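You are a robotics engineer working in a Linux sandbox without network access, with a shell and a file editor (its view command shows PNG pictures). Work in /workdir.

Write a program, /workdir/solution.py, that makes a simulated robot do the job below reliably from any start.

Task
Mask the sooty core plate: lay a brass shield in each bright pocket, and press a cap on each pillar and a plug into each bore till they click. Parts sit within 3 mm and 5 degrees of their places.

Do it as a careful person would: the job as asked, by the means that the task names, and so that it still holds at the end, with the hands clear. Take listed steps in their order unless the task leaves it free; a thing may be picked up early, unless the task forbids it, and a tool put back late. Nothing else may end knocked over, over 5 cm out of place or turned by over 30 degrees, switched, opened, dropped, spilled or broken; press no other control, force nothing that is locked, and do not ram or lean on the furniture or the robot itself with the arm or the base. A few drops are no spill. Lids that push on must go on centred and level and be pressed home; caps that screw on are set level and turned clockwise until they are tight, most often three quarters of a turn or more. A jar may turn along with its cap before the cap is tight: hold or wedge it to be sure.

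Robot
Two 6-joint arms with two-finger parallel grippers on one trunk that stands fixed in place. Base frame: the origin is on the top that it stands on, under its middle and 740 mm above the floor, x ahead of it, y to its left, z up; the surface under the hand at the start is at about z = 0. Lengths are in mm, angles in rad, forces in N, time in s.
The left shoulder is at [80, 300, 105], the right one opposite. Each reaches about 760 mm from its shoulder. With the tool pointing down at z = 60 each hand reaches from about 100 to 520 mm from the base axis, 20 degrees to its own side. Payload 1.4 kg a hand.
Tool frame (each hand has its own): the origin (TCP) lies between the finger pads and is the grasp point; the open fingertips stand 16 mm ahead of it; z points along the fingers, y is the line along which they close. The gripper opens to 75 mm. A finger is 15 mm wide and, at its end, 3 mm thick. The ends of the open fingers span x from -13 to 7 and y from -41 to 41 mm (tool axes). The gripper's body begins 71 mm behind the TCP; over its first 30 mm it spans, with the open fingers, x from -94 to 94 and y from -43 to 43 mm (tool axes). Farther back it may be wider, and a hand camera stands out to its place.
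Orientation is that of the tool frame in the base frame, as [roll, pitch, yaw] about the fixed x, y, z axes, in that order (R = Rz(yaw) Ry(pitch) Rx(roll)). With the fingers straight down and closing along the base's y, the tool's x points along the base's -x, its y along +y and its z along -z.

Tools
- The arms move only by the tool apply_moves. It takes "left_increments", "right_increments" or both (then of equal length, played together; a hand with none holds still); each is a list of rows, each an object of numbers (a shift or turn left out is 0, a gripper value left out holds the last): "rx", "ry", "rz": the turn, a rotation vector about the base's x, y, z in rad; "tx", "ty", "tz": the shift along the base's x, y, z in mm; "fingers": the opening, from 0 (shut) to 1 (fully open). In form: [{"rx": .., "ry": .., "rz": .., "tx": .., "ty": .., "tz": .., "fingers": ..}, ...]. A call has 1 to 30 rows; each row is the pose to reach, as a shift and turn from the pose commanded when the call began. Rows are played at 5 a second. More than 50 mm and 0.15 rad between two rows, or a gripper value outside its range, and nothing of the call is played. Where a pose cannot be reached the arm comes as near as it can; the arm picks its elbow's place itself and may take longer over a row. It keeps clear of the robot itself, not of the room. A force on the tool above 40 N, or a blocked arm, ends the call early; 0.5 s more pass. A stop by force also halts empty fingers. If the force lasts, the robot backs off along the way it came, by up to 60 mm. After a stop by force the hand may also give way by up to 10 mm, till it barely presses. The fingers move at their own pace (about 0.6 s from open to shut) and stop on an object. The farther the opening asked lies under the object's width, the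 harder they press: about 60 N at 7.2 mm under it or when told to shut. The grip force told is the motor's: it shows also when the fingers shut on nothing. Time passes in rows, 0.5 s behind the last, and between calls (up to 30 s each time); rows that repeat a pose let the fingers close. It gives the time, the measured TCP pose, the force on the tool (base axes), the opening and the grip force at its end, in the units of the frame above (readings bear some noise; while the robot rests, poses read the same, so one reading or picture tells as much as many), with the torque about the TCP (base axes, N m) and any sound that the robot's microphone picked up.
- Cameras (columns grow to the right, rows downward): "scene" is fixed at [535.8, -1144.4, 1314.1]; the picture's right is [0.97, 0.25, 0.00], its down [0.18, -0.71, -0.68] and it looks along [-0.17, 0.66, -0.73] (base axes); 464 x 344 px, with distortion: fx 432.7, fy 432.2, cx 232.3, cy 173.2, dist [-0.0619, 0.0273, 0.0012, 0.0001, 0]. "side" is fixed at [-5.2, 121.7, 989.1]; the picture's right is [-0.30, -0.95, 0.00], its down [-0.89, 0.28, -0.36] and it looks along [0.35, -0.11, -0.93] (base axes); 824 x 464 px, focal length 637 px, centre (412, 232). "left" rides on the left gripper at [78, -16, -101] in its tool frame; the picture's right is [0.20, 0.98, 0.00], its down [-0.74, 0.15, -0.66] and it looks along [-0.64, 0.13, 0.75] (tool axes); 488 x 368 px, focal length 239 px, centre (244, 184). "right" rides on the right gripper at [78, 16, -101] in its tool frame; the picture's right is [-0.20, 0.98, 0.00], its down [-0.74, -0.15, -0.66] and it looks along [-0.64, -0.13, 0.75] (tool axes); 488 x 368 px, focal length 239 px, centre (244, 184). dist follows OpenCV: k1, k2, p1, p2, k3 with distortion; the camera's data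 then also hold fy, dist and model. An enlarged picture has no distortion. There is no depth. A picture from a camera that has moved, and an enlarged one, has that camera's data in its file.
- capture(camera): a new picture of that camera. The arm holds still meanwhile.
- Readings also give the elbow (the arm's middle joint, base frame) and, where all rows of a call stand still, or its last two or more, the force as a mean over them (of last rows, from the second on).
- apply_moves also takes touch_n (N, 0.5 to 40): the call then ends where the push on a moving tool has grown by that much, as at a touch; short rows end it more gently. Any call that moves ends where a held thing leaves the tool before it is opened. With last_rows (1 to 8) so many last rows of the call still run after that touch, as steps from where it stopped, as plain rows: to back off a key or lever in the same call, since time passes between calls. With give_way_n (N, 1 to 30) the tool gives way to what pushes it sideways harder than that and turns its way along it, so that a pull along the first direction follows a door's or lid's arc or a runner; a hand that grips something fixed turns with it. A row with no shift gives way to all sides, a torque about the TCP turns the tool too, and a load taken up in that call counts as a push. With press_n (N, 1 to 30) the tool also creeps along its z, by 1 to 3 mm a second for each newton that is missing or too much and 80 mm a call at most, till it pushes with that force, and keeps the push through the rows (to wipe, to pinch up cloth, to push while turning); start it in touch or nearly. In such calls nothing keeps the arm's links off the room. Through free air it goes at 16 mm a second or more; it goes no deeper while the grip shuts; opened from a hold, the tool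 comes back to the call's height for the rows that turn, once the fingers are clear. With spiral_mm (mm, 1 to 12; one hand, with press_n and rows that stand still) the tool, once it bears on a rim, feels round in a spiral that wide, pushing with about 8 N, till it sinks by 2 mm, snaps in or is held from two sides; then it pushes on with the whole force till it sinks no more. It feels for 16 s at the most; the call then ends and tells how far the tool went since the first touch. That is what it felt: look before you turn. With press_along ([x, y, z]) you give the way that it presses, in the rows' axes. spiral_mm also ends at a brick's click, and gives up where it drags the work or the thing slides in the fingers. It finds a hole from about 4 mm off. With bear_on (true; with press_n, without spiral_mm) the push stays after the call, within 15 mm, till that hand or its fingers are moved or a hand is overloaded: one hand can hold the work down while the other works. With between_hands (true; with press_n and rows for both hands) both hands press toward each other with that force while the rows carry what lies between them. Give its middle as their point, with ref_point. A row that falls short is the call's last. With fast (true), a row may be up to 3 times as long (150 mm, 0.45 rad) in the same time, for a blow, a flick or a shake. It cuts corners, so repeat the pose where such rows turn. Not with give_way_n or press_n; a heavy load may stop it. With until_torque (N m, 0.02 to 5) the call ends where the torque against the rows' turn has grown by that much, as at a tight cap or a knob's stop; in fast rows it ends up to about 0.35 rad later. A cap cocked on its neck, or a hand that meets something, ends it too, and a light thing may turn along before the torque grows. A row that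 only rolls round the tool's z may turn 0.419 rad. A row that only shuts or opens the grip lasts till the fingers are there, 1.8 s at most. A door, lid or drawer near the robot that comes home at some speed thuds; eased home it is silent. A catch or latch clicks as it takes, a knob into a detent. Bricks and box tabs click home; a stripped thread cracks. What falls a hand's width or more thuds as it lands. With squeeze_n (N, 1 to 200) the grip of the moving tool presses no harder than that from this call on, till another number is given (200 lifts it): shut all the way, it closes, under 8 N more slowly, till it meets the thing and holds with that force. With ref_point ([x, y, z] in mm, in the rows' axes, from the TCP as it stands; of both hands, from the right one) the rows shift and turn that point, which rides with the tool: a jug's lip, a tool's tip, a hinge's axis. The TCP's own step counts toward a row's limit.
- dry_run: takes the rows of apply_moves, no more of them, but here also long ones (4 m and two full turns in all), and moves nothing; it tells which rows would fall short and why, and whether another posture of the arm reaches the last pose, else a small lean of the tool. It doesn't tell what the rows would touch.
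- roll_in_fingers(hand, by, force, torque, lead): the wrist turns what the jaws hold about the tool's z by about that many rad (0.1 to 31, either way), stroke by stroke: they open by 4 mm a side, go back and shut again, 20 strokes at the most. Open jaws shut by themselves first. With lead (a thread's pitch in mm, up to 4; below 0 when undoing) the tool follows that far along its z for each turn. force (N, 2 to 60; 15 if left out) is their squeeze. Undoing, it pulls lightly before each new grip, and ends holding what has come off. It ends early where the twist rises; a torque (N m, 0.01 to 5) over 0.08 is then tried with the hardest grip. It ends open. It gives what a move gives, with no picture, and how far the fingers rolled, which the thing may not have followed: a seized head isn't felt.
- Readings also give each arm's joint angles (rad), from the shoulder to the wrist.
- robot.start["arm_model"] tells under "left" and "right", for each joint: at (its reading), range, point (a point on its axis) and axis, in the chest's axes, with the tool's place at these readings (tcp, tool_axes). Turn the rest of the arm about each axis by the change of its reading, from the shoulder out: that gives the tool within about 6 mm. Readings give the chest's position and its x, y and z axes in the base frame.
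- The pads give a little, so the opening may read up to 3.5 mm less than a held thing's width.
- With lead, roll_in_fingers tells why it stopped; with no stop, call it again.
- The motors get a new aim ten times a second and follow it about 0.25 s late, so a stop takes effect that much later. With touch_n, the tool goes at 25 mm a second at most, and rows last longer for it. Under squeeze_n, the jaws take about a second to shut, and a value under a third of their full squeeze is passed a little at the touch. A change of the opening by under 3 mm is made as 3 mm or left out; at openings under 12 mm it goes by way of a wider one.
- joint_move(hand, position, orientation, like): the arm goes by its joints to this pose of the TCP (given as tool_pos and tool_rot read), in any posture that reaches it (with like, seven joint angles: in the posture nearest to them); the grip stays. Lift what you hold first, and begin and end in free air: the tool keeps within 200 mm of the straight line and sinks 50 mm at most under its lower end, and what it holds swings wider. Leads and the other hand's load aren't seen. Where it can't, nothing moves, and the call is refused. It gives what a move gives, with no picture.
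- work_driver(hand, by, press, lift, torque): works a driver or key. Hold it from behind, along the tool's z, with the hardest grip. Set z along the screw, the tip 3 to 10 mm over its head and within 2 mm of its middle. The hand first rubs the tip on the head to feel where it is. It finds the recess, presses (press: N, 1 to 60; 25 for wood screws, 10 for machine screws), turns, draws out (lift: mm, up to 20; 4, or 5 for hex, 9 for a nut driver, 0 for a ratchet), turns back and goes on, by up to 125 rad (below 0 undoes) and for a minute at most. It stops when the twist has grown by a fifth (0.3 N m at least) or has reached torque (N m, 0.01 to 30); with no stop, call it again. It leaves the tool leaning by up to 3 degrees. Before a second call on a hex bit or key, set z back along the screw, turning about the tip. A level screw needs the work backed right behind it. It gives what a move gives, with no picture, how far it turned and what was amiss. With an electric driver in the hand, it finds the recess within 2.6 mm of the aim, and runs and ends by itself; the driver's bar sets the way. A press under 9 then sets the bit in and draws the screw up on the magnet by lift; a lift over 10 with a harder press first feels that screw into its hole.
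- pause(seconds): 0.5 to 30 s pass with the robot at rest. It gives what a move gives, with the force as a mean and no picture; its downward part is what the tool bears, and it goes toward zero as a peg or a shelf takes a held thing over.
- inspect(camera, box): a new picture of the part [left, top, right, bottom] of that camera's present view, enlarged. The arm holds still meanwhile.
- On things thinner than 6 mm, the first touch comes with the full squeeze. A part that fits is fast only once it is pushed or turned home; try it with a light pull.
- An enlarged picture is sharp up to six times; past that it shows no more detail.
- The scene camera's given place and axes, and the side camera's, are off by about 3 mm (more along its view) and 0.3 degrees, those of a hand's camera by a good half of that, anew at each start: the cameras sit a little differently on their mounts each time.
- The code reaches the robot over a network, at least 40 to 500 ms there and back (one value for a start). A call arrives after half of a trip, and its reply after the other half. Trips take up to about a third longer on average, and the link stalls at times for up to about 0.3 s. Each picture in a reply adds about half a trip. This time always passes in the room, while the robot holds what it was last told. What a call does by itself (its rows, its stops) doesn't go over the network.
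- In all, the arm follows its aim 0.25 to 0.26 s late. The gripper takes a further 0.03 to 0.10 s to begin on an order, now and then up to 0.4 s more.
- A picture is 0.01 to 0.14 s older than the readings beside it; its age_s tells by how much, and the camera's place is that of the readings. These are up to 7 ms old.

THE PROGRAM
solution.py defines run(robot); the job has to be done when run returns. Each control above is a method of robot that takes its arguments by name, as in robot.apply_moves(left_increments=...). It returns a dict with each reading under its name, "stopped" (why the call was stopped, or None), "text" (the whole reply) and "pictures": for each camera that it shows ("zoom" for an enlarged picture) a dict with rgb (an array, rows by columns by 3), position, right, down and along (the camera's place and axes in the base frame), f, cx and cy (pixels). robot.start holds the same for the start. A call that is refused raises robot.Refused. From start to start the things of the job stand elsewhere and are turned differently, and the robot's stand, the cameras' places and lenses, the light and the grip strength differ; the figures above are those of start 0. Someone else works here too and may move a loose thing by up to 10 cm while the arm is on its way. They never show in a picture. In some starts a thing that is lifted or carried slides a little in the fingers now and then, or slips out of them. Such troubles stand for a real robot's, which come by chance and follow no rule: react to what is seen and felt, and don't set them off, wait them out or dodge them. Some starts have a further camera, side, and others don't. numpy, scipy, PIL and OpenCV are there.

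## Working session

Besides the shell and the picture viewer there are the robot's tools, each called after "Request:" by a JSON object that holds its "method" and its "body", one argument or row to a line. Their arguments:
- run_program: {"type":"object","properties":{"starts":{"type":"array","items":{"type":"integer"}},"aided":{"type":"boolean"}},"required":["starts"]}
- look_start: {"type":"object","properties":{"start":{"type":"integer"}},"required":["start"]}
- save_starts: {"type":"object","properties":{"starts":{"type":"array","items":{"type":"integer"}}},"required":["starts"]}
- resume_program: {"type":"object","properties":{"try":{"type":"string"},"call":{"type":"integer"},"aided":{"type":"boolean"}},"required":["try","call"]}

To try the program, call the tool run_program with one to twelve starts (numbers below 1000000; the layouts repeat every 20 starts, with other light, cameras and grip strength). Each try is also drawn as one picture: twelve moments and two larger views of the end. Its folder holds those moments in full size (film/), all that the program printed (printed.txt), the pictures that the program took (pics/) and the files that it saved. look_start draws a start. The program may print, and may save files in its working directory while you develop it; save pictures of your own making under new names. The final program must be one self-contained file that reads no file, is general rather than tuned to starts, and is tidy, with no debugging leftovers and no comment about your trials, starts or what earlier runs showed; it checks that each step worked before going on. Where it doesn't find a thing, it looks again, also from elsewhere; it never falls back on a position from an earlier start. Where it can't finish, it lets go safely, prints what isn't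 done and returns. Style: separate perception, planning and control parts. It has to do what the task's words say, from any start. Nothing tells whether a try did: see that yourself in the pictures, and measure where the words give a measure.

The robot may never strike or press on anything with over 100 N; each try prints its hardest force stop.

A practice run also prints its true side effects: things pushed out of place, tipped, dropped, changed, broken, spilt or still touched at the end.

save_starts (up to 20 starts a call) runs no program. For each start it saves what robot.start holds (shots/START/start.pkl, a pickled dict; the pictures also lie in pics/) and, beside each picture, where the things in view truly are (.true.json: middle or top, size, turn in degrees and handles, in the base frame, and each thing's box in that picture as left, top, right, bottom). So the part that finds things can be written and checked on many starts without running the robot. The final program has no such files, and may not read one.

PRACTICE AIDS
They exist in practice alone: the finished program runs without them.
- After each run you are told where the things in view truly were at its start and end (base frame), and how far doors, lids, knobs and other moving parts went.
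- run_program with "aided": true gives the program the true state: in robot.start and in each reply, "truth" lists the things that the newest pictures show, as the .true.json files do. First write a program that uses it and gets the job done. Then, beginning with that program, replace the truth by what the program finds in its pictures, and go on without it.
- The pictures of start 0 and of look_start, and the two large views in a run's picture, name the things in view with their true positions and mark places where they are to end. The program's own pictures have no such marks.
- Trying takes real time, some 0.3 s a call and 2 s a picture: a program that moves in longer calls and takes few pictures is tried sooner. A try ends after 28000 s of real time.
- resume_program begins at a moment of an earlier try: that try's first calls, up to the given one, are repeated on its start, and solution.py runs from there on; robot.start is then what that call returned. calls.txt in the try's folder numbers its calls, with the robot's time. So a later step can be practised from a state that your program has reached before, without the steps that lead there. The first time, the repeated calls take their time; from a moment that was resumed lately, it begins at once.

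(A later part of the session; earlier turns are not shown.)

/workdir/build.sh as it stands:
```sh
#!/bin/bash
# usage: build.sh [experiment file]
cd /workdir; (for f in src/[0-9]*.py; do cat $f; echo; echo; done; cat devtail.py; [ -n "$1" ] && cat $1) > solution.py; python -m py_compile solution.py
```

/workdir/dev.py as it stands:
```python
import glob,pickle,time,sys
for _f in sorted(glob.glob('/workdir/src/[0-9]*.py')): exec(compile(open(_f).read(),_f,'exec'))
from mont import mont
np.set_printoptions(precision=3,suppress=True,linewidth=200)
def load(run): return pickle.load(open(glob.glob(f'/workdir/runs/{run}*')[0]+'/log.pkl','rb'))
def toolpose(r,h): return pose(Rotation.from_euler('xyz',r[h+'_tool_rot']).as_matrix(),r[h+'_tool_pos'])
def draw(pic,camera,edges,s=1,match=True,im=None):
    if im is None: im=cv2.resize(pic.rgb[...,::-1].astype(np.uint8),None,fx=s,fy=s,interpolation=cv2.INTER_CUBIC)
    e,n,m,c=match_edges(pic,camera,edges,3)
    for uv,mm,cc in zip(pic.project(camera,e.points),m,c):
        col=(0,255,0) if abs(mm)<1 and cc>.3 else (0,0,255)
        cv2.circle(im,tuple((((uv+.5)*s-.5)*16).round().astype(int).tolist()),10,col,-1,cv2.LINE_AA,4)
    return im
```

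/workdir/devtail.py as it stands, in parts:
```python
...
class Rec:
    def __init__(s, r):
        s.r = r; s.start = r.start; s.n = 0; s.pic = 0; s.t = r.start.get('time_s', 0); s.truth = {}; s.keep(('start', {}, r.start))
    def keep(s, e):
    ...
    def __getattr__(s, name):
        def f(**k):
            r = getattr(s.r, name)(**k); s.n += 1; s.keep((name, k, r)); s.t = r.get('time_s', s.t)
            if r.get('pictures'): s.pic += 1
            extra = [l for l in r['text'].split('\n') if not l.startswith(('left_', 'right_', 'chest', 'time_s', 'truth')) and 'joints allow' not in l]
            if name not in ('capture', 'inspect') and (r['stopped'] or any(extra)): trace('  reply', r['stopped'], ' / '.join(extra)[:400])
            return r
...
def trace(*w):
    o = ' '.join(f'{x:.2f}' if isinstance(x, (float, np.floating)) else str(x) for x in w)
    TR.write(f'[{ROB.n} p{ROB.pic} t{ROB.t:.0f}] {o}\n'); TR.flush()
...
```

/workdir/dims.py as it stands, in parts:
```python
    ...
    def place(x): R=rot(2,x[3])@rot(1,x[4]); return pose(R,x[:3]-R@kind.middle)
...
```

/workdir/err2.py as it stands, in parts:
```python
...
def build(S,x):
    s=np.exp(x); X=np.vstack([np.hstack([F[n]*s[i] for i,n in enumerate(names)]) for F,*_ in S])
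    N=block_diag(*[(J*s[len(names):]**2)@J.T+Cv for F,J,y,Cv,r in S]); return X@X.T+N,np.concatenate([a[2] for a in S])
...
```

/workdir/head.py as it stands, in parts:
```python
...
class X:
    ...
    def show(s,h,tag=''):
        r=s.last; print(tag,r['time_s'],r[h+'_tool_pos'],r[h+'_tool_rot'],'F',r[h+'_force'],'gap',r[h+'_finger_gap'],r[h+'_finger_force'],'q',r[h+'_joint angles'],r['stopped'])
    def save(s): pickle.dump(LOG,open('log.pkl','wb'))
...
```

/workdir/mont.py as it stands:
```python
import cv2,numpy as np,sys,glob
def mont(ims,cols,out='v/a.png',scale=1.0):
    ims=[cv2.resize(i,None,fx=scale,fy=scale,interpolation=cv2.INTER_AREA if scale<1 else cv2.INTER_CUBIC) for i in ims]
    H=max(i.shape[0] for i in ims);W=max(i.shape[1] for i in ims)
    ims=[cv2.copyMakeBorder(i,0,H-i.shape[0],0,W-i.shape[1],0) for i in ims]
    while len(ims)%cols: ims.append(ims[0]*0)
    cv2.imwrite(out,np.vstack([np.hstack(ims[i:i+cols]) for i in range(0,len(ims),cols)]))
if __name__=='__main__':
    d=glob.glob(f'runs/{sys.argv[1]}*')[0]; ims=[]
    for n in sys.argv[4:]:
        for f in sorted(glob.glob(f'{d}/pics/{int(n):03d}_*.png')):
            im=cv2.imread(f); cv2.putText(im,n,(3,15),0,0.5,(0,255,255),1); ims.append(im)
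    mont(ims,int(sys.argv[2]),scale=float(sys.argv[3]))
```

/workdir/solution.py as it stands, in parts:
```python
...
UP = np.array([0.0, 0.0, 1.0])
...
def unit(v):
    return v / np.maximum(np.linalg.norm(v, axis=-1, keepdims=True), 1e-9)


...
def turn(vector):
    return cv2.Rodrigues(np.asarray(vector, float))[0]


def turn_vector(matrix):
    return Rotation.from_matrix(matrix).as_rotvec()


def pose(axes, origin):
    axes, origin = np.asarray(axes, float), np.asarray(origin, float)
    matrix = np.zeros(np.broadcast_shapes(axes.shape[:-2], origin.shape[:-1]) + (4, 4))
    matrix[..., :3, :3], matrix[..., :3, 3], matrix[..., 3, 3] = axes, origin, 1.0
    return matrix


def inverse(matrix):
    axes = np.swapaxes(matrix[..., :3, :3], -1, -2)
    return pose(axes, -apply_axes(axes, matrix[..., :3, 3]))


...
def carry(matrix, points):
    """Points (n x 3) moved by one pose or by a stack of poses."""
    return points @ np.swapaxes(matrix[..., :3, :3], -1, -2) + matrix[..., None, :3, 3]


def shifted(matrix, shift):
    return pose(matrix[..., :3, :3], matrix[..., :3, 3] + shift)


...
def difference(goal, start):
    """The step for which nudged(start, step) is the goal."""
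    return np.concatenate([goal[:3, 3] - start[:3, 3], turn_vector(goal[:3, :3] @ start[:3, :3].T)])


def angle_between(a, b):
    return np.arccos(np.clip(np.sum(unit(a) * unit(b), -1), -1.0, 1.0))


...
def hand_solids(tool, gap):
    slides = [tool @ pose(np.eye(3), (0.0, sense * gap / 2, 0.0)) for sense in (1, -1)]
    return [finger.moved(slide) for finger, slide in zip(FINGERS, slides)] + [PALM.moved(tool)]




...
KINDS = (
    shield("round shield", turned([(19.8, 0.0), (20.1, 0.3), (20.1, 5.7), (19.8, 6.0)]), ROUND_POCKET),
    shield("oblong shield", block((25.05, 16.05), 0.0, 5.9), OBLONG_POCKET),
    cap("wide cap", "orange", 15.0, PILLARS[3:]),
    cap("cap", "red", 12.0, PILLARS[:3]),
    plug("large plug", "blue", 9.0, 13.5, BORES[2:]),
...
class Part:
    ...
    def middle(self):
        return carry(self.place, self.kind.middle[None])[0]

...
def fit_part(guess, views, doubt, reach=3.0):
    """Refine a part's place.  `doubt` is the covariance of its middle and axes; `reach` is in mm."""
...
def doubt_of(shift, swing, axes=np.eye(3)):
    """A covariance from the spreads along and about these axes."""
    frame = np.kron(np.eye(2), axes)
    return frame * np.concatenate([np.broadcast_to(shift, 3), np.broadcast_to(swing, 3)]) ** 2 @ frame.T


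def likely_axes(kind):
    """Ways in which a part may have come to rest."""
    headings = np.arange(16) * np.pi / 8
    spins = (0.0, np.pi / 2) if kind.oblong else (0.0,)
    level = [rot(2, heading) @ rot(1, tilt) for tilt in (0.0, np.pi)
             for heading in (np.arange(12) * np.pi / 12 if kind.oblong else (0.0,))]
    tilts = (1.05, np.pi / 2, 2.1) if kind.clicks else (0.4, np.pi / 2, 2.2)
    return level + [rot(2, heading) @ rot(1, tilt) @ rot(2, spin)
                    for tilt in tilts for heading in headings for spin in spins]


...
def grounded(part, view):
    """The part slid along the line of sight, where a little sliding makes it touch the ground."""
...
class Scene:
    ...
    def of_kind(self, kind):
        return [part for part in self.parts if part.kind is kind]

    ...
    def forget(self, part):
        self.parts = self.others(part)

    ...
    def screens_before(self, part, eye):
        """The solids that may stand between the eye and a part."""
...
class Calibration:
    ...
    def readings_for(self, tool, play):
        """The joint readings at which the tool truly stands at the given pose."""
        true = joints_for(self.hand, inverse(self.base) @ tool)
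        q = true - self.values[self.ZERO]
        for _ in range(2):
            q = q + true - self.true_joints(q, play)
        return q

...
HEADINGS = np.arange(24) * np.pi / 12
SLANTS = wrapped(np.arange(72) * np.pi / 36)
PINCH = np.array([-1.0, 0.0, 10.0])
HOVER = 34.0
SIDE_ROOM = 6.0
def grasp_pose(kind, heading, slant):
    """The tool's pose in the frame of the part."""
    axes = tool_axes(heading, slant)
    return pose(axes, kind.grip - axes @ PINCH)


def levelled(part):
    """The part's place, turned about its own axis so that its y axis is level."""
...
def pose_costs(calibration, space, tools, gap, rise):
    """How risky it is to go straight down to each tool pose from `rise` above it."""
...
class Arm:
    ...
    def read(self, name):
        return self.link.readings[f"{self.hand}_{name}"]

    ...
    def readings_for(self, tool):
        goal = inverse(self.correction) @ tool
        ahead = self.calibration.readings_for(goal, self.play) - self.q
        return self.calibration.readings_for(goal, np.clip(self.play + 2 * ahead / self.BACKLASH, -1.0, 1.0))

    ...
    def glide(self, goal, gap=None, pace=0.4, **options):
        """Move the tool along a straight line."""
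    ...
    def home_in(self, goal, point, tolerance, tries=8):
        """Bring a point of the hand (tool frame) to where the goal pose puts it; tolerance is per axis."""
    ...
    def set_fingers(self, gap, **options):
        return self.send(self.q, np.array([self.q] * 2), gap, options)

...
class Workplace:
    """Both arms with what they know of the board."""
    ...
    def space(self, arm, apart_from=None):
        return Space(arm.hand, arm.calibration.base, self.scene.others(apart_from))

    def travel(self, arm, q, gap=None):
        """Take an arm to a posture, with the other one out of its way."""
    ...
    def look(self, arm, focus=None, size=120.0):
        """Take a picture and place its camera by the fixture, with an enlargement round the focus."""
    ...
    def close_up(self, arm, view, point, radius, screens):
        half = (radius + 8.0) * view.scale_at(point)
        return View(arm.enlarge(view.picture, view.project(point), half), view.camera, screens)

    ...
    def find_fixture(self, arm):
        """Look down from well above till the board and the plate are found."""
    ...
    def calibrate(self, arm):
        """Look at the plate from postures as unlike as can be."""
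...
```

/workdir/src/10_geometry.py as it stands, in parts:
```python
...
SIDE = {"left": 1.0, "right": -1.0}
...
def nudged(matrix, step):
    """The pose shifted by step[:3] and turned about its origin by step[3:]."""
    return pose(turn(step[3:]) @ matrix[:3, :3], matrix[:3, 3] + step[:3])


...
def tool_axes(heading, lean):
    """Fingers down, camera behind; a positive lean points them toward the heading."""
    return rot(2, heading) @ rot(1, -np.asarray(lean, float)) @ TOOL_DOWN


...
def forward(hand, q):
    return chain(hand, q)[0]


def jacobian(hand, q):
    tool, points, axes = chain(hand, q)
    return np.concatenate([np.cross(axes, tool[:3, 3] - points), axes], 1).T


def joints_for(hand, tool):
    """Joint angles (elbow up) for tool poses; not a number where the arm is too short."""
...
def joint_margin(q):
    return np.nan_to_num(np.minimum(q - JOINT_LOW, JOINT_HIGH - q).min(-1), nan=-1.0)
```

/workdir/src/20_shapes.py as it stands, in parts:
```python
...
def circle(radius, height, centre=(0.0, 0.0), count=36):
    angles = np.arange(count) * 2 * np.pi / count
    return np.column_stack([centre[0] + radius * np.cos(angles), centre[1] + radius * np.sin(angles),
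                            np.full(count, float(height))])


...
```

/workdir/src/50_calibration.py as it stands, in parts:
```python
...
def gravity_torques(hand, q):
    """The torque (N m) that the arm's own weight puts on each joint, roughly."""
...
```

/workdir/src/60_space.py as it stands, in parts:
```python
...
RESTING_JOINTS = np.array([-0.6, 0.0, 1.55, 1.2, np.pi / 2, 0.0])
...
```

```bash
cd /workdir && cat > x/common.py <<'E'
def truth_of(name, near):
    T=[t for t in (ROB.last_truth or []) if t['name']==name]
    return min(T,key=lambda t:np.linalg.norm(np.array(t['centre'])-near)) if T else None
def plate_c():
    return np.array([t for t in ROB.start0['truth'] if 'plate' in t['name']][0]['centre'])*[1,1,0]
def state(arm,label):
    trace(label,'tool',arm.tool[:3,3],'F',np.array(arm.read('force')),'gap',arm.gap,'grip',arm.read('finger_force'))
def choose_direct(w, arm, part, seat, lift, slants=None):
    kind=part.kind; space=w.space(arm,part); gap=2*(kind.grip_radius+SIDE_ROOM); cal=arm.calibration
    holds=grasp_pose(kind,HEADINGS[:,None],SLANTS[None,:])
    pick=pose_costs(cal,space,levelled(part)@holds,gap,HOVER)
    put=pose_costs(cal,space,pose(np.eye(3),seat+lift*UP)@holds,gap,kind.entry+10-lift)
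    total=pick.min(0)+put.min(0)
    if slants is not None: total=np.where(np.isin(np.round(np.degrees(SLANTS)),slants),total,np.inf)
    s=np.argmin(total)
    trace('direct',kind.name,arm.hand,total[s],'slant',np.degrees(SLANTS[s]),'headings',15*np.argmin(pick[:,s]),15*np.argmin(put[:,s]))
    return total[s],holds[np.argmin(pick[:,s]),s],holds[np.argmin(put[:,s]),s]
def refind(w,arm,part,view):
    screens=view.screens+w.scene.screens_before(part,view.eye)
    near=w.close_up(arm,view,part.middle,part.kind.radius+4,screens)
    found=fit_part(part,[near],doubt_of(4.0,0.15),4.0)
    trace('refind',found.middle-part.middle,np.degrees(found.tilt),found.share)
    return grounded(found,near)
def see_load(w,arm,view,doubt):
    tool=view.camera@inverse(arm.calibration.seat)
    guess=replace(arm.load,place=tool@arm.load.place)
    near=w.close_up(arm,view,guess.middle,guess.kind.radius,hand_solids(tool,arm.gap))
    found=fit_part(guess,[near],doubt_of(*doubt,tool[:3,:3]),3.0)
    new=replace(found,place=inverse(tool)@found.place)
    trace('load',new.middle-arm.load.middle,'swing',np.degrees(turn_vector(new.place[:3,:3]@arm.load.place[:3,:3].T)),'share',found.share,'grip at',carry(new.place,new.kind.grip[None])[0])
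    arm.load=new
def pick(w,arm,part,hold,squeeze=30):
    kind=part.kind; gap=2*(kind.grip_radius+SIDE_ROOM)
    grasp=levelled(part)@hold
    arm.correction=np.eye(4)
    w.travel(arm,arm.readings_for(shifted(grasp,HOVER*UP)),gap)
    found=refind(w,arm,part,w.look(arm))
    w.scene.forget(part)
    if kind.oblong or 0.1<found.tilt<3: grasp=levelled(found)@hold
    else: grasp=shifted(grasp,found.middle-part.middle)
    arm.glide(shifted(grasp,3*UP),hold=1); state(arm,'down')
    trace('home',arm.home_in(grasp,PINCH,np.array([1.5,1.5,1.5])),difference(grasp,arm.tool))
    arm.set_fingers(0.0,squeeze_n=squeeze); state(arm,'shut')
    arm.load=replace(found,place=inverse(arm.tool)@found.place)
    arm.glide(shifted(grasp,HOVER*UP),hold=1); state(arm,'up')
    see_load(w,arm,w.look(arm),((3,2,3),(0.02,0.15,0.02)))
def tool_for(arm,place_foot,heading_like):
    """tool pose so that the load is upright with its foot at place_foot, nearest to heading_like"""
    axis=heading_like[:3,:3]@arm.load.place[:3,2]
    c=np.cross(axis,UP); R=turn(unit(c)*angle_between(axis,UP))@heading_like[:3,:3]
    return pose(R,place_foot-R@arm.load.place[:3,3])
def foot(arm): return (arm.tool@arm.load.place)
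def approach(w,arm,seat,hold):
    kind=arm.load.kind
    like=pose(np.eye(3),seat)@hold
    arm.correction=np.eye(4)
    w.travel(arm,arm.readings_for(tool_for(arm,seat+(kind.entry+12)*UP,like)))
    view=w.look(arm,seat+kind.entry*UP,60); see_load(w,arm,view,((1,1,1),(0.01,0.03,0.01)))
    for k in range(3):
        goal=tool_for(arm,seat+(kind.entry+2.5)*UP,like)
        if k==0: arm.glide(goal,hold=1)
        n=ROB.n; ok=arm.home_in(goal,arm.load.place[:3,3],np.array([0.6,0.6,1.8]))
        trace('home',ok,ROB.n-n,foot(arm)[:3,3]-seat,np.degrees(angle_between(foot(arm)[:3,2],UP)))
        view=w.look(arm,seat+kind.entry*UP,60)
        trace('seen',foot(arm)[:3,3]-seat,np.degrees(angle_between(foot(arm)[:3,2],UP)))
        if np.linalg.norm((foot(arm)[:3,3]-seat)[:2])<0.7: break
    return like
E
python - <<'E'
s=open('/workdir/devtail.py').read()
s=s.replace("s.truth = {};","s.start0 = r.start; s.last_truth = r.start.get('truth');")
s=s.replace("            if r.get('pictures'): s.pic += 1\n","            if r.get('pictures'): s.pic += 1\n            if r.get('truth'): s.last_truth = r['truth']\n")
open('/workdir/devtail.py','w').write(s)
open('/workdir/build.sh','w').write('''#!/bin/bash
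# usage: build.sh [experiment files]
cd /workdir; (for f in src/[0-9]*.py; do cat $f; echo; echo; done; cat devtail.py; [ -n "$1" ] && cat "$@") > solution.py; python -m py_compile solution.py
''')
E
cat > x/e1.py <<'E'
def experiment(robot):
    w=Workplace(robot); arm=w.arms[0]
    w.find_fixture(arm); w.calibrate(arm)
    kind=KINDS[4]; part=max(w.scene.of_kind(kind),key=lambda p:p.middle[1]); seat=kind.seats[0]
    c,h0,h1=choose_direct(w,arm,part,seat,0)
    pick(w,arm,part,h0)
    like=approach(w,arm,seat,h1)
    for z in (10,6,3,0,-3,-6,-9,-12,-15,-20):
        r=arm.glide(tool_for(arm,seat+z*UP,like),hold=2); state(arm,f'z{z}')
        trace('   foot',foot(arm)[:3,3]-seat, 'aim lead', np.array(arm.read('mean force')), [k for k in r if not k.startswith(('left','right'))])
        if z in (3,-9,-20):
            view=w.look(arm,seat+kind.entry*UP,60); see_load(w,arm,view,((1,1,1),(0.01,0.03,0.01)))
            trace('   seen',foot(arm)[:3,3]-seat, truth_of('large bore plug',seat+plate_c()))
    arm.set_fingers(40); state(arm,'open')
    arm.load=None
    arm.glide(shifted(arm.tool,50*UP),hold=1); w.look(arm,seat,60)
    trace(truth_of('large bore plug',seat+plate_c()))
E
./build.sh x/common.py x/e1.py
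```

```text
(no output)
```

Request:
{"method": "run_program", "body": {
  "starts": [0],
  "aided": true
}}

```text
start 0: the program ran to its end; ended at 61 s after 64 calls; force stops 1, the hardest at 62 N; side effects: none; picture: runs/007_start0/film.png
truly, at the start (base frame, mm): oblong shield middle [420.0, -321.0, 25.0], turned 122.0 degrees; round shield middle [277.0, 240.0, 25.0], turned -65.0 degrees; pillar cap middle [433.0, 209.0, 24.0], turned -169.0 degrees; pillar cap middle [496.0, 55.0, 24.0], turned -74.0 degrees; pillar cap middle [397.0, 282.0, 24.0], turned 2.0 degrees; wide pillar cap middle [352.0, 123.0, 29.0], turned -102.0 degrees; large bore plug middle [281.0, -165.0, 27.0], turned -93.0 degrees; large bore plug middle [286.0, 137.0, 27.0], turned -38.0 degrees; small bore plug middle [332.0, -162.0, 22.0], turned 89.0 degrees; small bore plug middle [361.0, -303.0, 22.0], turned 136.0 degrees; blue t-shirt middle [343.0, -521.0, 46.0], its own corners (two of the hem, then the upper outer ends) [[386.0, -423.0, 2.0], [367.0, -455.0, 2.0], [303.0, -424.0, 31.0], [317.0, -425.0, 4.0]], the middle of its top edge [322.0, -580.0, 79.0], 12% lying open; sooty core plate middle [372.0, -20.0, 39.0], turned -90.0 degrees; blue kit board middle [372.0, -20.0, 11.0], turned -90.0 degrees
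truly, at the end (base frame, mm): oblong shield middle [420.0, -321.0, 25.0], turned 122.0 degrees; round shield middle [277.0, 240.0, 25.0], turned -65.0 degrees; pillar cap middle [434.0, 207.0, 24.0], turned -63.0 degrees; pillar cap middle [494.0, 53.0, 24.0], turned -126.0 degrees; pillar cap middle [397.0, 279.0, 24.0], turned -85.0 degrees; wide pillar cap middle [352.0, 123.0, 29.0], turned -102.0 degrees; large bore plug middle [281.0, -165.0, 27.0], turned -93.0 degrees; large bore plug middle [372.0, 60.0, 37.0], turned -38.0 degrees; small bore plug middle [332.0, -162.0, 22.0], turned 177.0 degrees; small bore plug middle [361.0, -303.0, 22.0], turned -136.0 degrees; sooty core plate middle [372.0, -20.0, 39.0], turned -90.0 degrees; blue kit board middle [372.0, -20.0, 11.0], turned -90.0 degrees; blue t-shirt middle [343.0, -521.0, 46.0], its own corners (two of the hem, then the upper outer ends) [[386.0, -423.0, 2.0], [367.0, -455.0, 2.0], [303.0, -424.0, 31.0], [317.0, -425.0, 4.0]], the middle of its top edge [322.0, -580.0, 79.0], 12% lying open
cpu 8
```

```bash
cd /workdir && grep -v identify runs/007_start0/trace.txt | cut -c1-330
```

```text
[3 p2 t3] fixture left 0.78 990.01 185.84
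[16 p14 t12] look left 0.89 782.15 [ 0.21 -0.02 -0.  ]
[19 p16 t17] look left 0.81 526.26 [ 0.18  0.01 -0.01]
[22 p18 t24] look left 0.81 861.50 [-0.12  0.04 -0.12]
[22 p18 t24] direct large plug left 1.28 slant 0.00 headings 0 0
[24 p19 t28] look left 0.87 291.99 [-0.03  0.13  0.11]
[25 p20 t28] refind [-0.27  0.17 -0.52] 1.07 0.78
[26 p20 t30] down tool [-87.69 158.98  47.35] F [ 0.2 -0.7  1.2] gap 39.00 grip 0.10
[29 p20 t33] home True [-0.33 -0.18  1.27  0.   -0.01 -0.  ]
[30 p20 t34] shut tool [-86.76 157.14  43.56] F [ 1.  -0.2  1.2] gap 26.10 grip 29.60
[31 p20 t36] up tool [-86.27 155.4   80.27] F [ 0.   0.1 -1.5] gap 26.10 grip 29.60
[32 p21 t36] look left 0.86 306.41 [ 0.39  0.07 -0.21]
[33 p22 t36] load [0.36 0.03 0.06] swing [ 1.18 -0.32 -0.03] share 0.78 grip at [-0.52  0.03  8.48]
[36 p24 t39] look left 0.84 364.22 [ 0.16  0.15 -0.12]
[37 p25 t39] load [-0.12  0.02  0.18] swing [ 0.14 -0.03 -0.01] share 0.77 grip at [-0.63  0.07  8.66]
[39 p25 t42] home True 1 [ 0.51  0.03 16.04] 0.10
[41 p27 t42] look left 0.83 337.61 [-0.07  0.23  0.19]
[41 p27 t42] seen [ 0.33  0.23 16.69] 0.12
[42 p27 t43] z10 tool [-0.55 79.65 64.84] F [ 0.3 -1.   2.4] gap 25.70 grip 29.80
[42 p27 t43]    foot [ 0.06 -0.16 11.19] aim lead [ 0.59 -0.64  1.95] ['stopped', 'text', 'time_s', 'chest position', 'chest axes', 'truth', 'pictures']
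[43 p27 t45] z6 tool [-0.44 79.51 63.56] F [ 2.2 -2.3  3.6] gap 25.70 grip 29.30
[43 p27 t45]    foot [ 0.27 -0.27  9.91] aim lead [ 3.35 -1.7   3.53] ['stopped', 'text', 'time_s', 'chest position', 'chest axes', 'truth', 'pictures']
[44 p27 t46] z3 tool [-0.24 79.7  60.44] F [ 0.6 -0.7  5.8] gap 25.70 grip 29.00
[44 p27 t46]    foot [ 0.48 -0.09  6.79] aim lead [ 0.89 -0.23  4.91] ['stopped', 'text', 'time_s', 'chest position', 'chest axes', 'truth', 'pictures']
[46 p29 t46] look left 0.81 332.64 [-0.19  0.22  0.11]
[47 p30 t46] load [-0.19  0.09  0.23] swing [-0.02 -1.09 -0.02] share 0.52 grip at [-0.66  0.15  8.89]
[47 p30 t46]    seen [0.74 0.05 6.61] {'name': 'large bore plug', 'centre': [372.0, 60.0, 44.0], 'size': [27.0, 27.0, 29.0], 'yaw': -38.0, 'tilt': 1, 'foot_top_z': [29.0, 59.0]}
[48 p30 t48] z0 tool [-0.48 79.7  60.01] F [-2.5  1.5  3.5] gap 25.70 grip 29.40
[48 p30 t48]    foot [ 0.48 -0.2   6.12] aim lead [-2.38  1.28  4.93] ['stopped', 'text', 'time_s', 'chest position', 'chest axes', 'truth', 'pictures']
[49 p30 t49] z-3 tool [-0.32 79.74 57.55] F [-3.6  1.8  9.1] gap 25.70 grip 28.80
[49 p30 t49]    foot [ 0.43 -0.04  3.66] aim lead [-2.64  2.37  8.67] ['stopped', 'text', 'time_s', 'chest position', 'chest axes', 'truth', 'pictures']
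[50 p30 t50] z-6 tool [-0.38 79.84 56.04] F [ 1.9 -0.9 15.2] gap 25.70 grip 29.30
[50 p30 t50]    foot [0.4  0.02 2.15] aim lead [ 1.71 -0.29 15.05] ['stopped', 'text', 'time_s', 'chest position', 'chest axes', 'truth', 'pictures']
[51 p30 t52]   reply None heard: snap
[51 p30 t52] z-9 tool [-0.19 79.84 51.81] F [ 0.5  1.1 17.5] gap 25.70 grip 29.20
[51 p30 t52]    foot [ 0.6  -0.03 -2.08] aim lead [ 0.24  0.15 16.52] ['stopped', 'text', 'time_s', 'chest position', 'chest axes', 'heard', 'truth', 'pictures']
[53 p32 t52] look left 0.79 320.90 [-0.07  0.28  1.22]
[54 p33 t52] load [-0.15  0.01  0.04] swing [ 0.02 -1.02 -0.01] share 0.48 grip at [-0.66  0.16  8.93]
[54 p33 t52]    seen [ 1.17  0.04 -0.79] {'name': 'large bore plug', 'centre': [372.0, 60.0, 37.0], 'size': [27.0, 27.0, 29.0], 'yaw': -38.0, 'tilt': 0, 'foot_top_z': [22.0, 51.0]}
[55 p33 t54] z-12 tool [-0.35 79.06 52.49] F [-2.3  4.5 18.5] gap 25.70 grip 29.20
[55 p33 t54]    foot [ 0.22 -0.99 -1.45] aim lead [-3.07  3.17 18.46] ['stopped', 'text', 'time_s', 'chest position', 'chest axes', 'truth', 'pictures']
[56 p33 t56] z-15 tool [-0.27 79.32 51.79] F [-1.5  4.3 24. ] gap 25.70 grip 29.00
[56 p33 t56]    foot [ 0.22 -0.65 -2.15] aim lead [-1.83  4.19 25.18] ['stopped', 'text', 'time_s', 'chest position', 'chest axes', 'truth', 'pictures']
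[57 p33 t57] z-20 tool [-1.74 80.59 46.68] F [ 1.3  1.4 30.4] gap 25.70 grip 28.60
[57 p33 t57]    foot [-1.64  0.88 -7.27] aim lead [ 1.31  1.43 31.29] ['stopped', 'text', 'time_s', 'chest position', 'chest axes', 'truth', 'pictures']
[59 p35 t57] look left 0.10 38.76 [2.36 1.95 0.41]
[60 p36 t57] load [-0.12 -0.01 -0.1 ] swing [ 0.01 -0.91 -0.01] share 0.47 grip at [-0.65  0.15  8.84]
[60 p36 t57]    seen [-1.25  0.63 -8.39] {'name': 'large bore plug', 'centre': [372.0, 60.0, 36.0], 'size': [27.0, 27.0, 29.0], 'yaw': -38.0, 'tilt': 0, 'foot_top_z': [22.0, 51.0]}
[61 p36 t59]   reply stopped in row 1 (left hand): the force on the tool passed its limit at 62 N (the readings are from after the stop); the commanded pose is now the measured one stops so far: 1, the hardest at 62 N / stopped in row 1 (left hand): the force on the tool passed its limit at 62 N (the readings are from after the 
[61 p36 t59] open tool [-2.62 83.54 53.23] F [ 1.7 -2.9  2.1] gap 35.50 grip 0.00
[62 p36 t60]   reply None stops so far: 1, the hardest at 62 N
[64 p38 t60] look left 0.70 323.87 [-0.02 -0.66 -0.34]
[64 p38 t60] {'name': 'large bore plug', 'centre': [372.0, 60.0, 37.0], 'size': [27.0, 27.0, 29.0], 'yaw': -38.0, 'tilt': 0, 'foot_top_z': [22.0, 51.0]}
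```

```bash
cd /workdir && cat > stiff.py <<'E'
from dev import *
L=load(sys.argv[1]); h=sys.argv[2]; lo=int(sys.argv[3])
cmd=None
for i,(n,k,r) in enumerate(L):
    if n=='start': cmd=toolpose(r,h); continue
    if n!='apply_moves' or h+'_increments' not in k: continue
    row=k[h+'_increments'][-1]
    cmd=nudged(cmd,np.array([row.get(x,0) for x in ('tx','ty','tz','rx','ry','rz')]))
    T=toolpose(r,h); q=joints_for(h,T); a=joints_for(h,cmd)
    if r['stopped']: cmd=T
    W=np.r_[r[h+'_force'],np.array(r[h+'_ft_torque'])*1000]
    tau=jacobian(h,q).T@W/1000
    if i>=lo: print(i,difference(cmd,T)[:3].round(1),((a-q)*1e3).round(0),'tau',tau.round(2),'K',(-tau/(a-q)).round(0))
E
python stiff.py 007 left 26
```

```text
26 [-0.3  0.1 -5. ] [-5. 17.  3. -7. -9. -3.] tau [ 0.08 -0.31 -0.38 -0.05 -0.09  0.08] K [ 15.  18. 131.  -7. -10.  30.]
27 [ 0.4 -1.5 -3.5] [ -3.   9.   4. -13. -12.  -3.] tau [ 0.   -0.2  -0.1   0.13 -0.    0.03] K [ 1. 21. 26. 10. -0.  9.]
28 [ 0.4 -3.7  2.4] [  5. -15.   5. -13. -10.  -4.] tau [-0.13  0.    0.27  0.27  0.1  -0.02] K [ 24.   0. -54.  20.  11.  -5.]
29 [ 0.1 -3.9  3.7] [  7. -20.   5. -12.  -8.  -4.] tau [-0.19  0.15 -0.09 -0.17  0.17  0.04] K [ 26.   8.  16. -14.  20.  11.]
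30 [ 0.3 -3.9  4. ] [  6. -19.   3. -10.  -9.  -3.] tau [-0.1  -0.33 -0.51 -0.15  0.11 -0.01] K [ 16. -18. 156. -15.  12.  -4.]
31 [ 0.8 -0.6  6.1] [  3. -13. -11.  10.   6.   6.] tau [-0.01  0.35  0.29 -0.09  0.05 -0.01] K [ 4. 26. 25.  9. -8.  2.]
34 [ 2.6 -0.6  2. ] [  1.   4. -16.   5.   9.   4.] tau [-0.12 -0.06 -0.76 -0.75 -0.    0.02] K [134.  16. -48. 156.   0.  -6.]
38 [ 3.3  0.7 -6.5] [ -3.  22. -10.  -2.   7.   4.] tau [-0.06 -0.35  0.03  0.31 -0.01 -0.03] K [-18.  16.   4. 132.   2.   6.]
39 [ 3.2  1.3 -5.9] [ -5.  23. -13.   3.   7.   8.] tau [ 0.38 -0.44 -0.39 -0.06 -0.21  0.02] K [ 78.  19. -30.  22.  29.  -2.]
42 [ 1.2 -1.2 -6.9] [-1. 22. -6. -4. -4.  2.] tau [ 0.23 -0.88 -0.66 -0.05 -0.09  0.05] K [ 171.   40. -103.  -13.  -21.  -22.]
43 [ 1.5 -0.6 -4.8] [  5.   5.   9. -19.  12. -10.] tau [ 0.18 -1.43 -1.5  -0.56 -0.19  0.1 ] K [-35. 286. 158. -30.  15.  10.]
44 [  0.3  -0.1 -15.2] [  6.  24.  23. -32.  13.  -4.] tau [ 0.01 -2.15 -1.39  0.08 -0.21  0.07] K [-3. 91. 61.  2. 16. 20.]
48 [  3.4  -2.6 -18. ] [ -2.  42.   5. -31.  -4.   9.] tau [ 0.17 -1.14  0.03  0.88 -0.04 -0.11] K [81. 27. -6. 28. -9. 13.]
49 [  0.2  -0.7 -27.9] [ -1.  54.  28. -45.  -4.   9.] tau [ 0.31 -3.25 -0.93  1.31 -0.24 -0.11] K [214.  61.  33.  29. -58.  12.]
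50 [ -1.2  -2.1 -36.2] [  4.  69.  37. -60.  -4.   8.] tau [-0.15 -5.75 -3.7   0.16 -0.12 -0.02] K [ 38.  83. 101.   3. -32.   2.]
51 [ -0.3   0.3 -43.5] [  5.  86.  38. -68.  14.   3.] tau [-0.45 -6.5  -3.58  0.82 -0.18 -0.1 ] K [84. 75. 95. 12. 13. 32.]
55 [  3.   -2.1 -50.9] [  1. 105.  34. -87.   5.  13.] tau [-0.81 -6.82 -2.82  1.76 -0.02 -0.28] K [911.  65.  83.  20.   3.  22.]
56 [ -0.4   0.3 -67.2] [  11.  129.   62. -117.   29.   13.] tau [-0.94 -9.01 -4.22  1.75 -0.17 -0.27] K [84. 70. 68. 15.  6. 21.]
57 [  0.9  -0.2 -79.9] [  14.  148.   78. -160.   38.    6.] tau [ -0.83 -11.41  -6.28   1.36  -0.42  -0.05] K [57. 77. 81.  8. 11. 10.]
61 [0. 0. 0.] [  23.  164.   81. -179.   45.    9.] tau [ 0.57 -0.83 -1.1  -0.51 -0.12  0.06] K [-24.   5.  14.  -3.   3.  -7.]
62 [-1.4  4.8  8.2] [ -9.   9. -44.  55.  -2.  -2.] tau [ 0.07  0.63  1.3   0.99  0.03 -0.11] K [  8. -69.  29. -18.  16. -55.]
```

```bash
cd /workdir && cat > x/e2.py <<'E'
def experiment(robot):
    out=[]
    for hand in SIDE:
        s=SIDE[hand]
        aim=pose(tool_axes(0,0.2),(380,290*s,170))
        r=robot.joint_move(hand=hand,position=[float(v) for v in aim[:3,3]],orientation=[float(v) for v in Rotation.from_matrix(aim[:3,:3]).as_euler('xyz')])
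        a=joints_for(hand,aim)
        def go(seq,tag):
            nonlocal a
            P0=forward(hand,a)
            rows=[dict(zip(("tx","ty","tz","rx","ry","rz"),map(float,difference(forward(hand,b),P0)))) for b in seq]
            r=robot.apply_moves(**{hand+'_increments':rows}); a=seq[-1]
            q=joints_for(hand,pose(Rotation.from_euler('xyz',r[hand+'_tool_rot']).as_matrix(),r[hand+'_tool_pos']))
            out.append((hand,tag,a,q))
        go([a],'jm')
        for k,(p,hd,ln) in enumerate((((380,40,130),-0.6,0.3),((270,200,130),-0.3,0.0),((440,-40,130),-0.7,0.75),((380,100,130),1.5,-0.6))):
            b=joints_for(hand,pose(tool_axes(s*hd,ln),(p[0],s*p[1],p[2])))
            if joint_margin(b)<0.05: continue
            go(list(np.linspace(a,b,26)[1:]),f'go{k}')
            for st,n in ((4e-3,14),(-4e-3,16)):
                for i in range(n): go([a+st],f'st{k}')
            for rep in range(2):
              for sg in (1,-1):
                go(list(a+sg*np.linspace(0,0.07,6)[1:,None]*np.ones(6)),f'rp{k}')
        go(list(np.linspace(a,RESTING_JOINTS,30)[1:]),'rest')
    pickle.dump(out,open('fr.pkl','wb'))
E
./build.sh x/e2.py
```

```text
(no output)
```

Request:
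{"method": "run_program", "body": {
  "starts": [0,25],
  "aided": true
}}

```text
start 0: the program ran to its end; ended at 319 s after 286 calls; force stops 0; side effects: none; picture: runs/008_start0/film.png
truly, at the start (base frame, mm): oblong shield middle [420.0, -321.0, 25.0], turned 122.0 degrees; round shield middle [277.0, 240.0, 25.0], turned -65.0 degrees; pillar cap middle [433.0, 209.0, 24.0], turned -169.0 degrees; pillar cap middle [496.0, 55.0, 24.0], turned -74.0 degrees; pillar cap middle [397.0, 282.0, 24.0], turned 2.0 degrees; wide pillar cap middle [352.0, 123.0, 29.0], turned -102.0 degrees; large bore plug middle [281.0, -165.0, 27.0], turned -93.0 degrees; large bore plug middle [286.0, 137.0, 27.0], turned -38.0 degrees; small bore plug middle [332.0, -162.0, 22.0], turned 89.0 degrees; small bore plug middle [361.0, -303.0, 22.0], turned 136.0 degrees; blue t-shirt middle [343.0, -521.0, 46.0], its own corners (two of the hem, then the upper outer ends) [[386.0, -423.0, 2.0], [367.0, -455.0, 2.0], [303.0, -424.0, 31.0], [317.0, -425.0, 4.0]], the middle of its top edge [322.0, -580.0, 79.0], 12% lying open; sooty core plate middle [372.0, -20.0, 39.0], turned -90.0 degrees; blue kit board middle [372.0, -20.0, 11.0], turned -90.0 degrees
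truly, at the end (base frame, mm): oblong shield middle [420.0, -321.0, 25.0], turned 122.0 degrees; round shield middle [277.0, 240.0, 25.0], turned -65.0 degrees; pillar cap middle [433.0, 209.0, 24.0], turned -169.0 degrees; pillar cap middle [496.0, 55.0, 24.0], turned -74.0 degrees; pillar cap middle [397.0, 282.0, 24.0], turned 2.0 degrees; wide pillar cap middle [352.0, 123.0, 29.0], turned -102.0 degrees; large bore plug middle [281.0, -165.0, 27.0], turned -93.0 degrees; large bore plug middle [286.0, 137.0, 27.0], turned -38.0 degrees; small bore plug middle [332.0, -162.0, 22.0], turned 89.0 degrees; small bore plug middle [361.0, -303.0, 22.0], turned 136.0 degrees; blue t-shirt middle [343.0, -521.0, 46.0], its own corners (two of the hem, then the upper outer ends) [[386.0, -423.0, 2.0], [367.0, -455.0, 2.0], [303.0, -424.0, 31.0], [317.0, -425.0, 4.0]], the middle of its top edge [322.0, -580.0, 79.0], 12% lying open; folded blue t-shirt middle [381.0, -799.0, 29.0], turned -89.0 degrees; folded blue t-shirt middle [398.0, -794.0, 9.0], turned -91.0 degrees
cpu 1

start 25: the program ran to its end; ended at 399 s after 286 calls; force stops 0; side effects: none; picture: runs/008_start25/film.png
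truly, at the start (base frame, mm): oblong shield middle [339.0, -258.0, 25.0], turned -14.0 degrees; round shield middle [330.0, 258.0, 25.0], turned -90.0 degrees; pillar cap middle [410.0, 312.0, 24.0], turned -87.0 degrees; pillar cap middle [393.0, -113.0, 24.0], turned 110.0 degrees; pillar cap middle [218.0, 210.0, 24.0], turned 93.0 degrees; wide pillar cap middle [428.0, 81.0, 29.0], turned -61.0 degrees; large bore plug middle [280.0, -249.0, 27.0], turned -96.0 degrees; large bore plug middle [305.0, 319.0, 27.0], turned 100.0 degrees; small bore plug middle [302.0, -108.0, 22.0], turned 59.0 degrees; small bore plug middle [241.0, -222.0, 22.0], turned 59.0 degrees; blue t-shirt middle [293.0, -471.0, 46.0], its own corners (two of the hem, then the upper outer ends) [[336.0, -373.0, 2.0], [317.0, -405.0, 2.0], [253.0, -374.0, 31.0], [267.0, -375.0, 4.0]], the middle of its top edge [272.0, -530.0, 79.0], 12% lying open; sooty core plate middle [322.0, 30.0, 39.0], turned -90.0 degrees; blue kit board middle [322.0, 30.0, 11.0], turned -90.0 degrees
truly, at the end (base frame, mm): oblong shield middle [339.0, -258.0, 25.0], turned -14.0 degrees; round shield middle [330.0, 258.0, 25.0], turned -90.0 degrees; pillar cap middle [410.0, 312.0, 24.0], turned -87.0 degrees; pillar cap middle [393.0, -113.0, 24.0], turned 110.0 degrees; pillar cap middle [218.0, 210.0, 24.0], turned 93.0 degrees; wide pillar cap middle [428.0, 81.0, 29.0], turned -61.0 degrees; large bore plug middle [280.0, -249.0, 27.0], turned -96.0 degrees; large bore plug middle [305.0, 319.0, 27.0], turned 100.0 degrees; small bore plug middle [302.0, -108.0, 22.0], turned 59.0 degrees; small bore plug middle [241.0, -222.0, 22.0], turned 59.0 degrees; blue t-shirt middle [293.0, -471.0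, 46.0], its own corners (two of the hem, then the upper outer ends) [[336.0, -373.0, 2.0], [317.0, -405.0, 2.0], [253.0, -374.0, 31.0], [267.0, -375.0, 4.0]], the middle of its top edge [272.0, -530.0, 79.0], 12% lying open; folded blue t-shirt middle [331.0, -749.0, 29.0], turned -89.0 degrees; folded blue t-shirt middle [348.0, -744.0, 9.0], turned -91.0 degrees
cpu 1
```

```bash
cd /workdir && cat > frplot.py <<'E'
import pickle,sys,numpy as np,cv2
ims=[]
for run in sys.argv[1:]:
    D=pickle.load(open(f'runs/{run}/fr.pkl','rb'))
    im=np.full((6*110,1200,3),255,np.uint8)
    for j in range(6):
        y0=j*110+55
        for v in (-20,-10,0,10,20): cv2.line(im,(0,y0-2*v),(1200,y0-2*v),(200,200,200) if v else (120,120,120),1)
        pts=[(int(5+i*4.15),int(y0-2e3*(a-q)[j])) for i,(h,t,a,q) in enumerate(D)]
        for i in range(1,len(pts)):
            col={'st':(200,0,0),'rp':(0,0,220),'go':(0,160,0),'re':(0,0,0),'jm':(0,0,0)}[D[i][1][:2]]
            cv2.line(im,pts[i-1],pts[i],(170,170,170),1); cv2.circle(im,pts[i],2,col,-1)
    ims.append(im)
cv2.imwrite('v/a.png',np.vstack(ims))
E
python frplot.py 008_start0 008_start25
```

```text
(no output)
```

View /workdir/v/a.png

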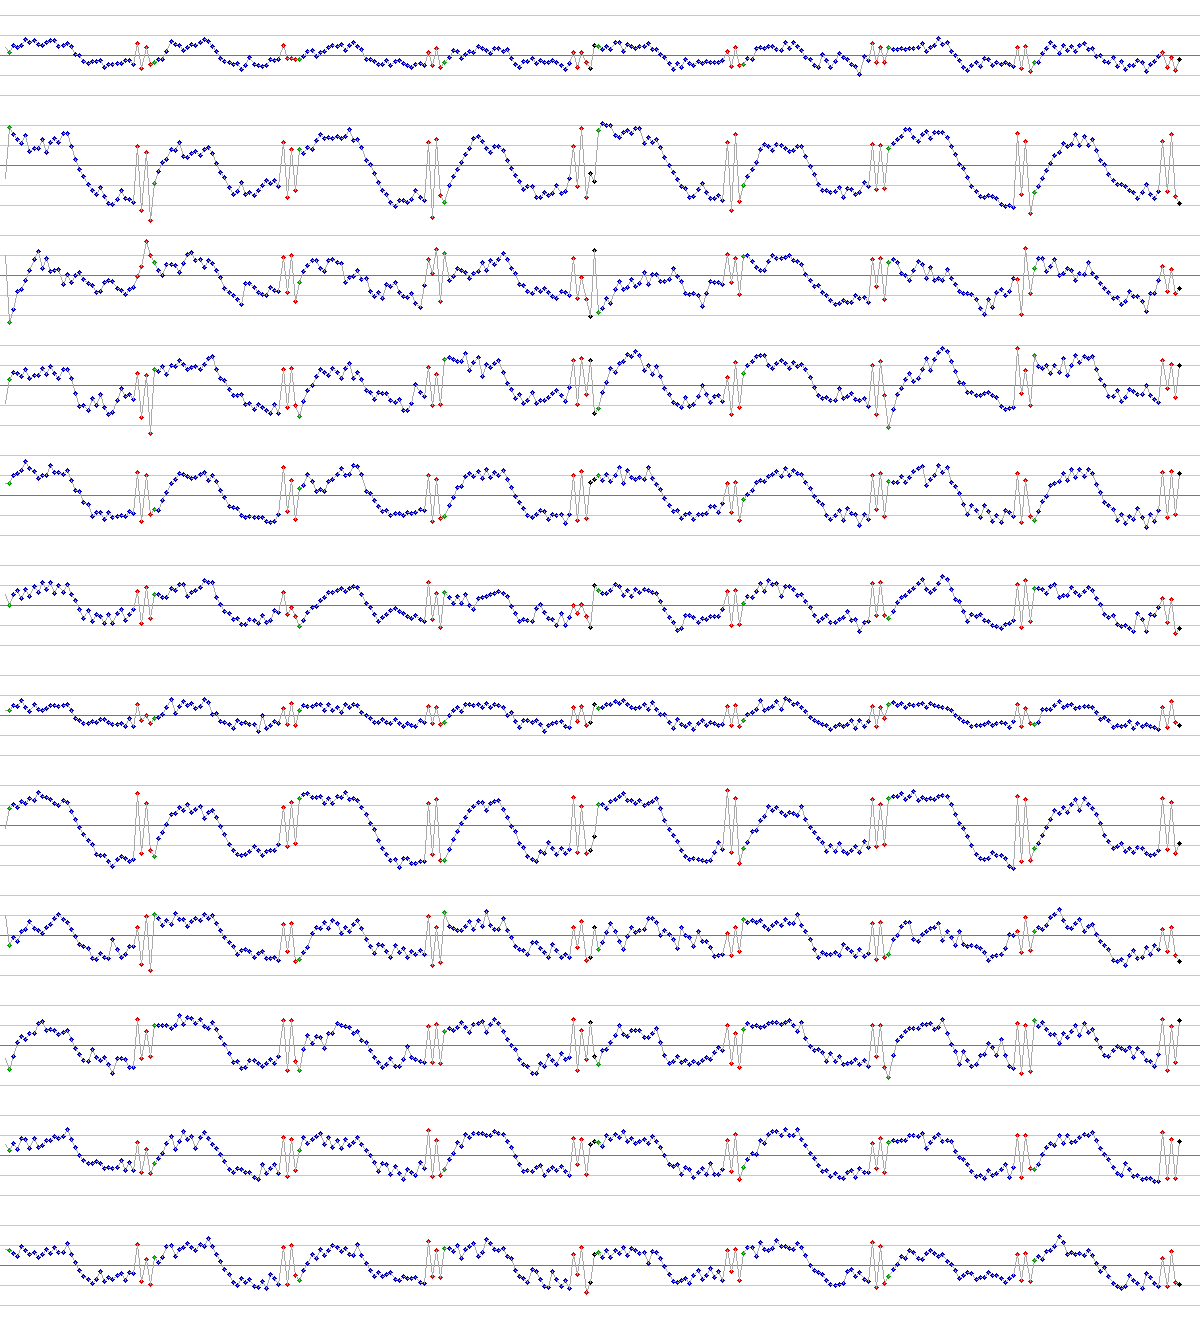

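```bash
cd /workdir && cat > frfit.py <<'E'
from dev import *
for run in sys.argv[1:]:
    D=pickle.load(open(f'runs/{run}/fr.pkl','rb'))
    rows=[]
    for i in range(1,len(D)):
        h,t,a,q=D[i]
        if D[i-1][0]!=h or t[:2] not in('st','rp'): continue
        rows.append((t[:2]=='rp',np.sign(a-D[i-1][2]),q-D[i-1][3],a-q,abs(gravity_torques(h,q))))
    rp,sg,dq,lead,g=(np.array(c) for c in zip(*rows))
    for j in range(6):
        out=[]
        for m in (rp,(~rp)&(dq[:,j]*sg[:,j]>2.5e-3)):
            A=np.c_[sg[m,j],sg[m,j]*g[m,j]*(j in(1,2)),np.ones(m.sum())]
            c=np.linalg.lstsq(A,lead[m,j]*1e3,rcond=None)[0]; out+=[c.round(1),(lead[m,j]*1e3-A@c).std().round(1)]
        print(run,j,*out,'g',g[:,j].min().round(1),g[:,j].max().round(1))
for i in range(14,34): print((1e3*(D[i][3]-D[i-1][3])).round(1),(1e3*(D[i][2]-D[i][3])).round(0))
E
python frfit.py 008_start0 008_start25
```

```text
008_start0 0 [ 4.   0.  -1.3] 2.0 [ 3.3  0.  -0.1] 2.0 g 0.0 0.0
008_start0 1 [ 5.1  1.2 -3. ] 3.7 [ 1.1  1.5 -1.6] 2.9 g 5.2 9.6
008_start0 2 [ 2.2  1.  -0.1] 6.2 [16.5 -2.2 -2.7] 4.2 g 4.8 6.1
008_start0 3 [ 9.9  0.  -0.5] 4.5 [7.2 0.  1.4] 3.5 g 0.0 1.0
008_start0 4 [10.4  0.  -0.8] 2.0 [ 8.4  0.  -0.1] 3.1 g 0.0 0.4
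008_start0 5 [ 7.2  0.  -0.9] 3.6 [6.1 0.  0. ] 2.7 g 0.0 0.0
008_start25 0 [ 4.3  0.  -0.2] 1.3 [3.8 0.  0. ] 1.7 g 0.0 0.0
008_start25 1 [ 5.   1.1 -0.8] 1.9 [ 0.2  1.6 -2.3] 2.2 g 5.2 9.5
008_start25 2 [ 3.  1. -3.] 2.8 [20.5 -2.8 -1.8] 3.4 g 4.8 6.1
008_start25 3 [10.   0.   0.1] 2.4 [6.9 0.  0.6] 3.2 g 0.0 1.0
008_start25 4 [ 8.8  0.  -0.6] 2.1 [7.  0.  0.1] 2.8 g 0.0 0.4
008_start25 5 [ 7.9  0.  -0.3] 2.6 [6.  0.  0.1] 2.6 g 0.0 0.0
[3.5 1.8 6.6 3.3 3.2 3.7] [ 5. 12.  8.  6.  9.  6.]
[ 3.5  4.6  5.7  2.8  0.3 -0.2] [ 5. 11.  6.  7. 13. 11.]
[-0.9  0.6 -0.9  0.5  1.2  1.1] [2. 7. 3. 3. 8. 5.]
[ 0.   0.  -0.4  0.4  0.   0. ] [-2.  3. -1. -2.  4.  1.]
[-2.8 -0.1  0.1 -1.   0.2  0.1] [-3. -1. -5. -5. -0. -3.]
[-2.8 -0.2 -3.1 -1.1 -1.6 -0.9] [-4. -5. -6. -8. -3. -6.]
[-4.2 -1.1 -2.8 -3.5 -2.5 -2.3] [-4. -8. -7. -8. -4. -7.]
[-4.9 -1.8  1.  -9.8 -4.1 -2.1] [ -3. -10. -12.  -2.  -4.  -9.]
[-3.2  0.9 -3.7  0.  -4.8 -6.2] [ -4. -15. -12.  -6.  -3.  -7.]
[-5.6 -3.7 -6.6 -2.3 -3.1 -7.7] [ -2. -15.  -9.  -8.  -4.  -3.]
[-3.9 -4.1 -2.5 -5.7 -1.5  0.8] [ -2. -15. -11.  -6.  -7.  -8.]
[-2.8 -1.  -3.2 -0.5 -4.8 -5.8] [ -4. -18. -12. -10.  -6.  -6.]
[ -3.   -1.3 -13.4   0.3  -3.2  -3.3] [ -5. -21.  -2. -14.  -7.  -7.]
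[ -3.7  -7.3   1.  -11.3  -4.7  -6. ] [ -5. -17.  -7.  -7.  -6.  -5.]
[-4.9 -5.8 -0.  -4.  -7.4 -5. ] [ -4. -16. -11.  -7.  -3.  -4.]
[-2.  -3.  -5.4 -3.5  1.  -0.3] [ -6. -17. -10.  -7.  -8.  -8.]
[-8.2 -2.6 -8.1 -0.1 -8.3 -8.1] [ -2. -18.  -6. -11.  -4.  -4.]
[-0.2 -5.  -4.2 -3.9  0.1 -3.4] [ -6. -17.  -6. -11.  -8.  -4.]
[59.1 37.  60.5 45.8 56.1 55.2] [ 5. 16.  4. 13.  6. 10.]
[-61.9 -39.6 -51.3 -50.3 -55.1 -51.2] [ -3. -14. -15.  -7.  -9.  -8.]
```

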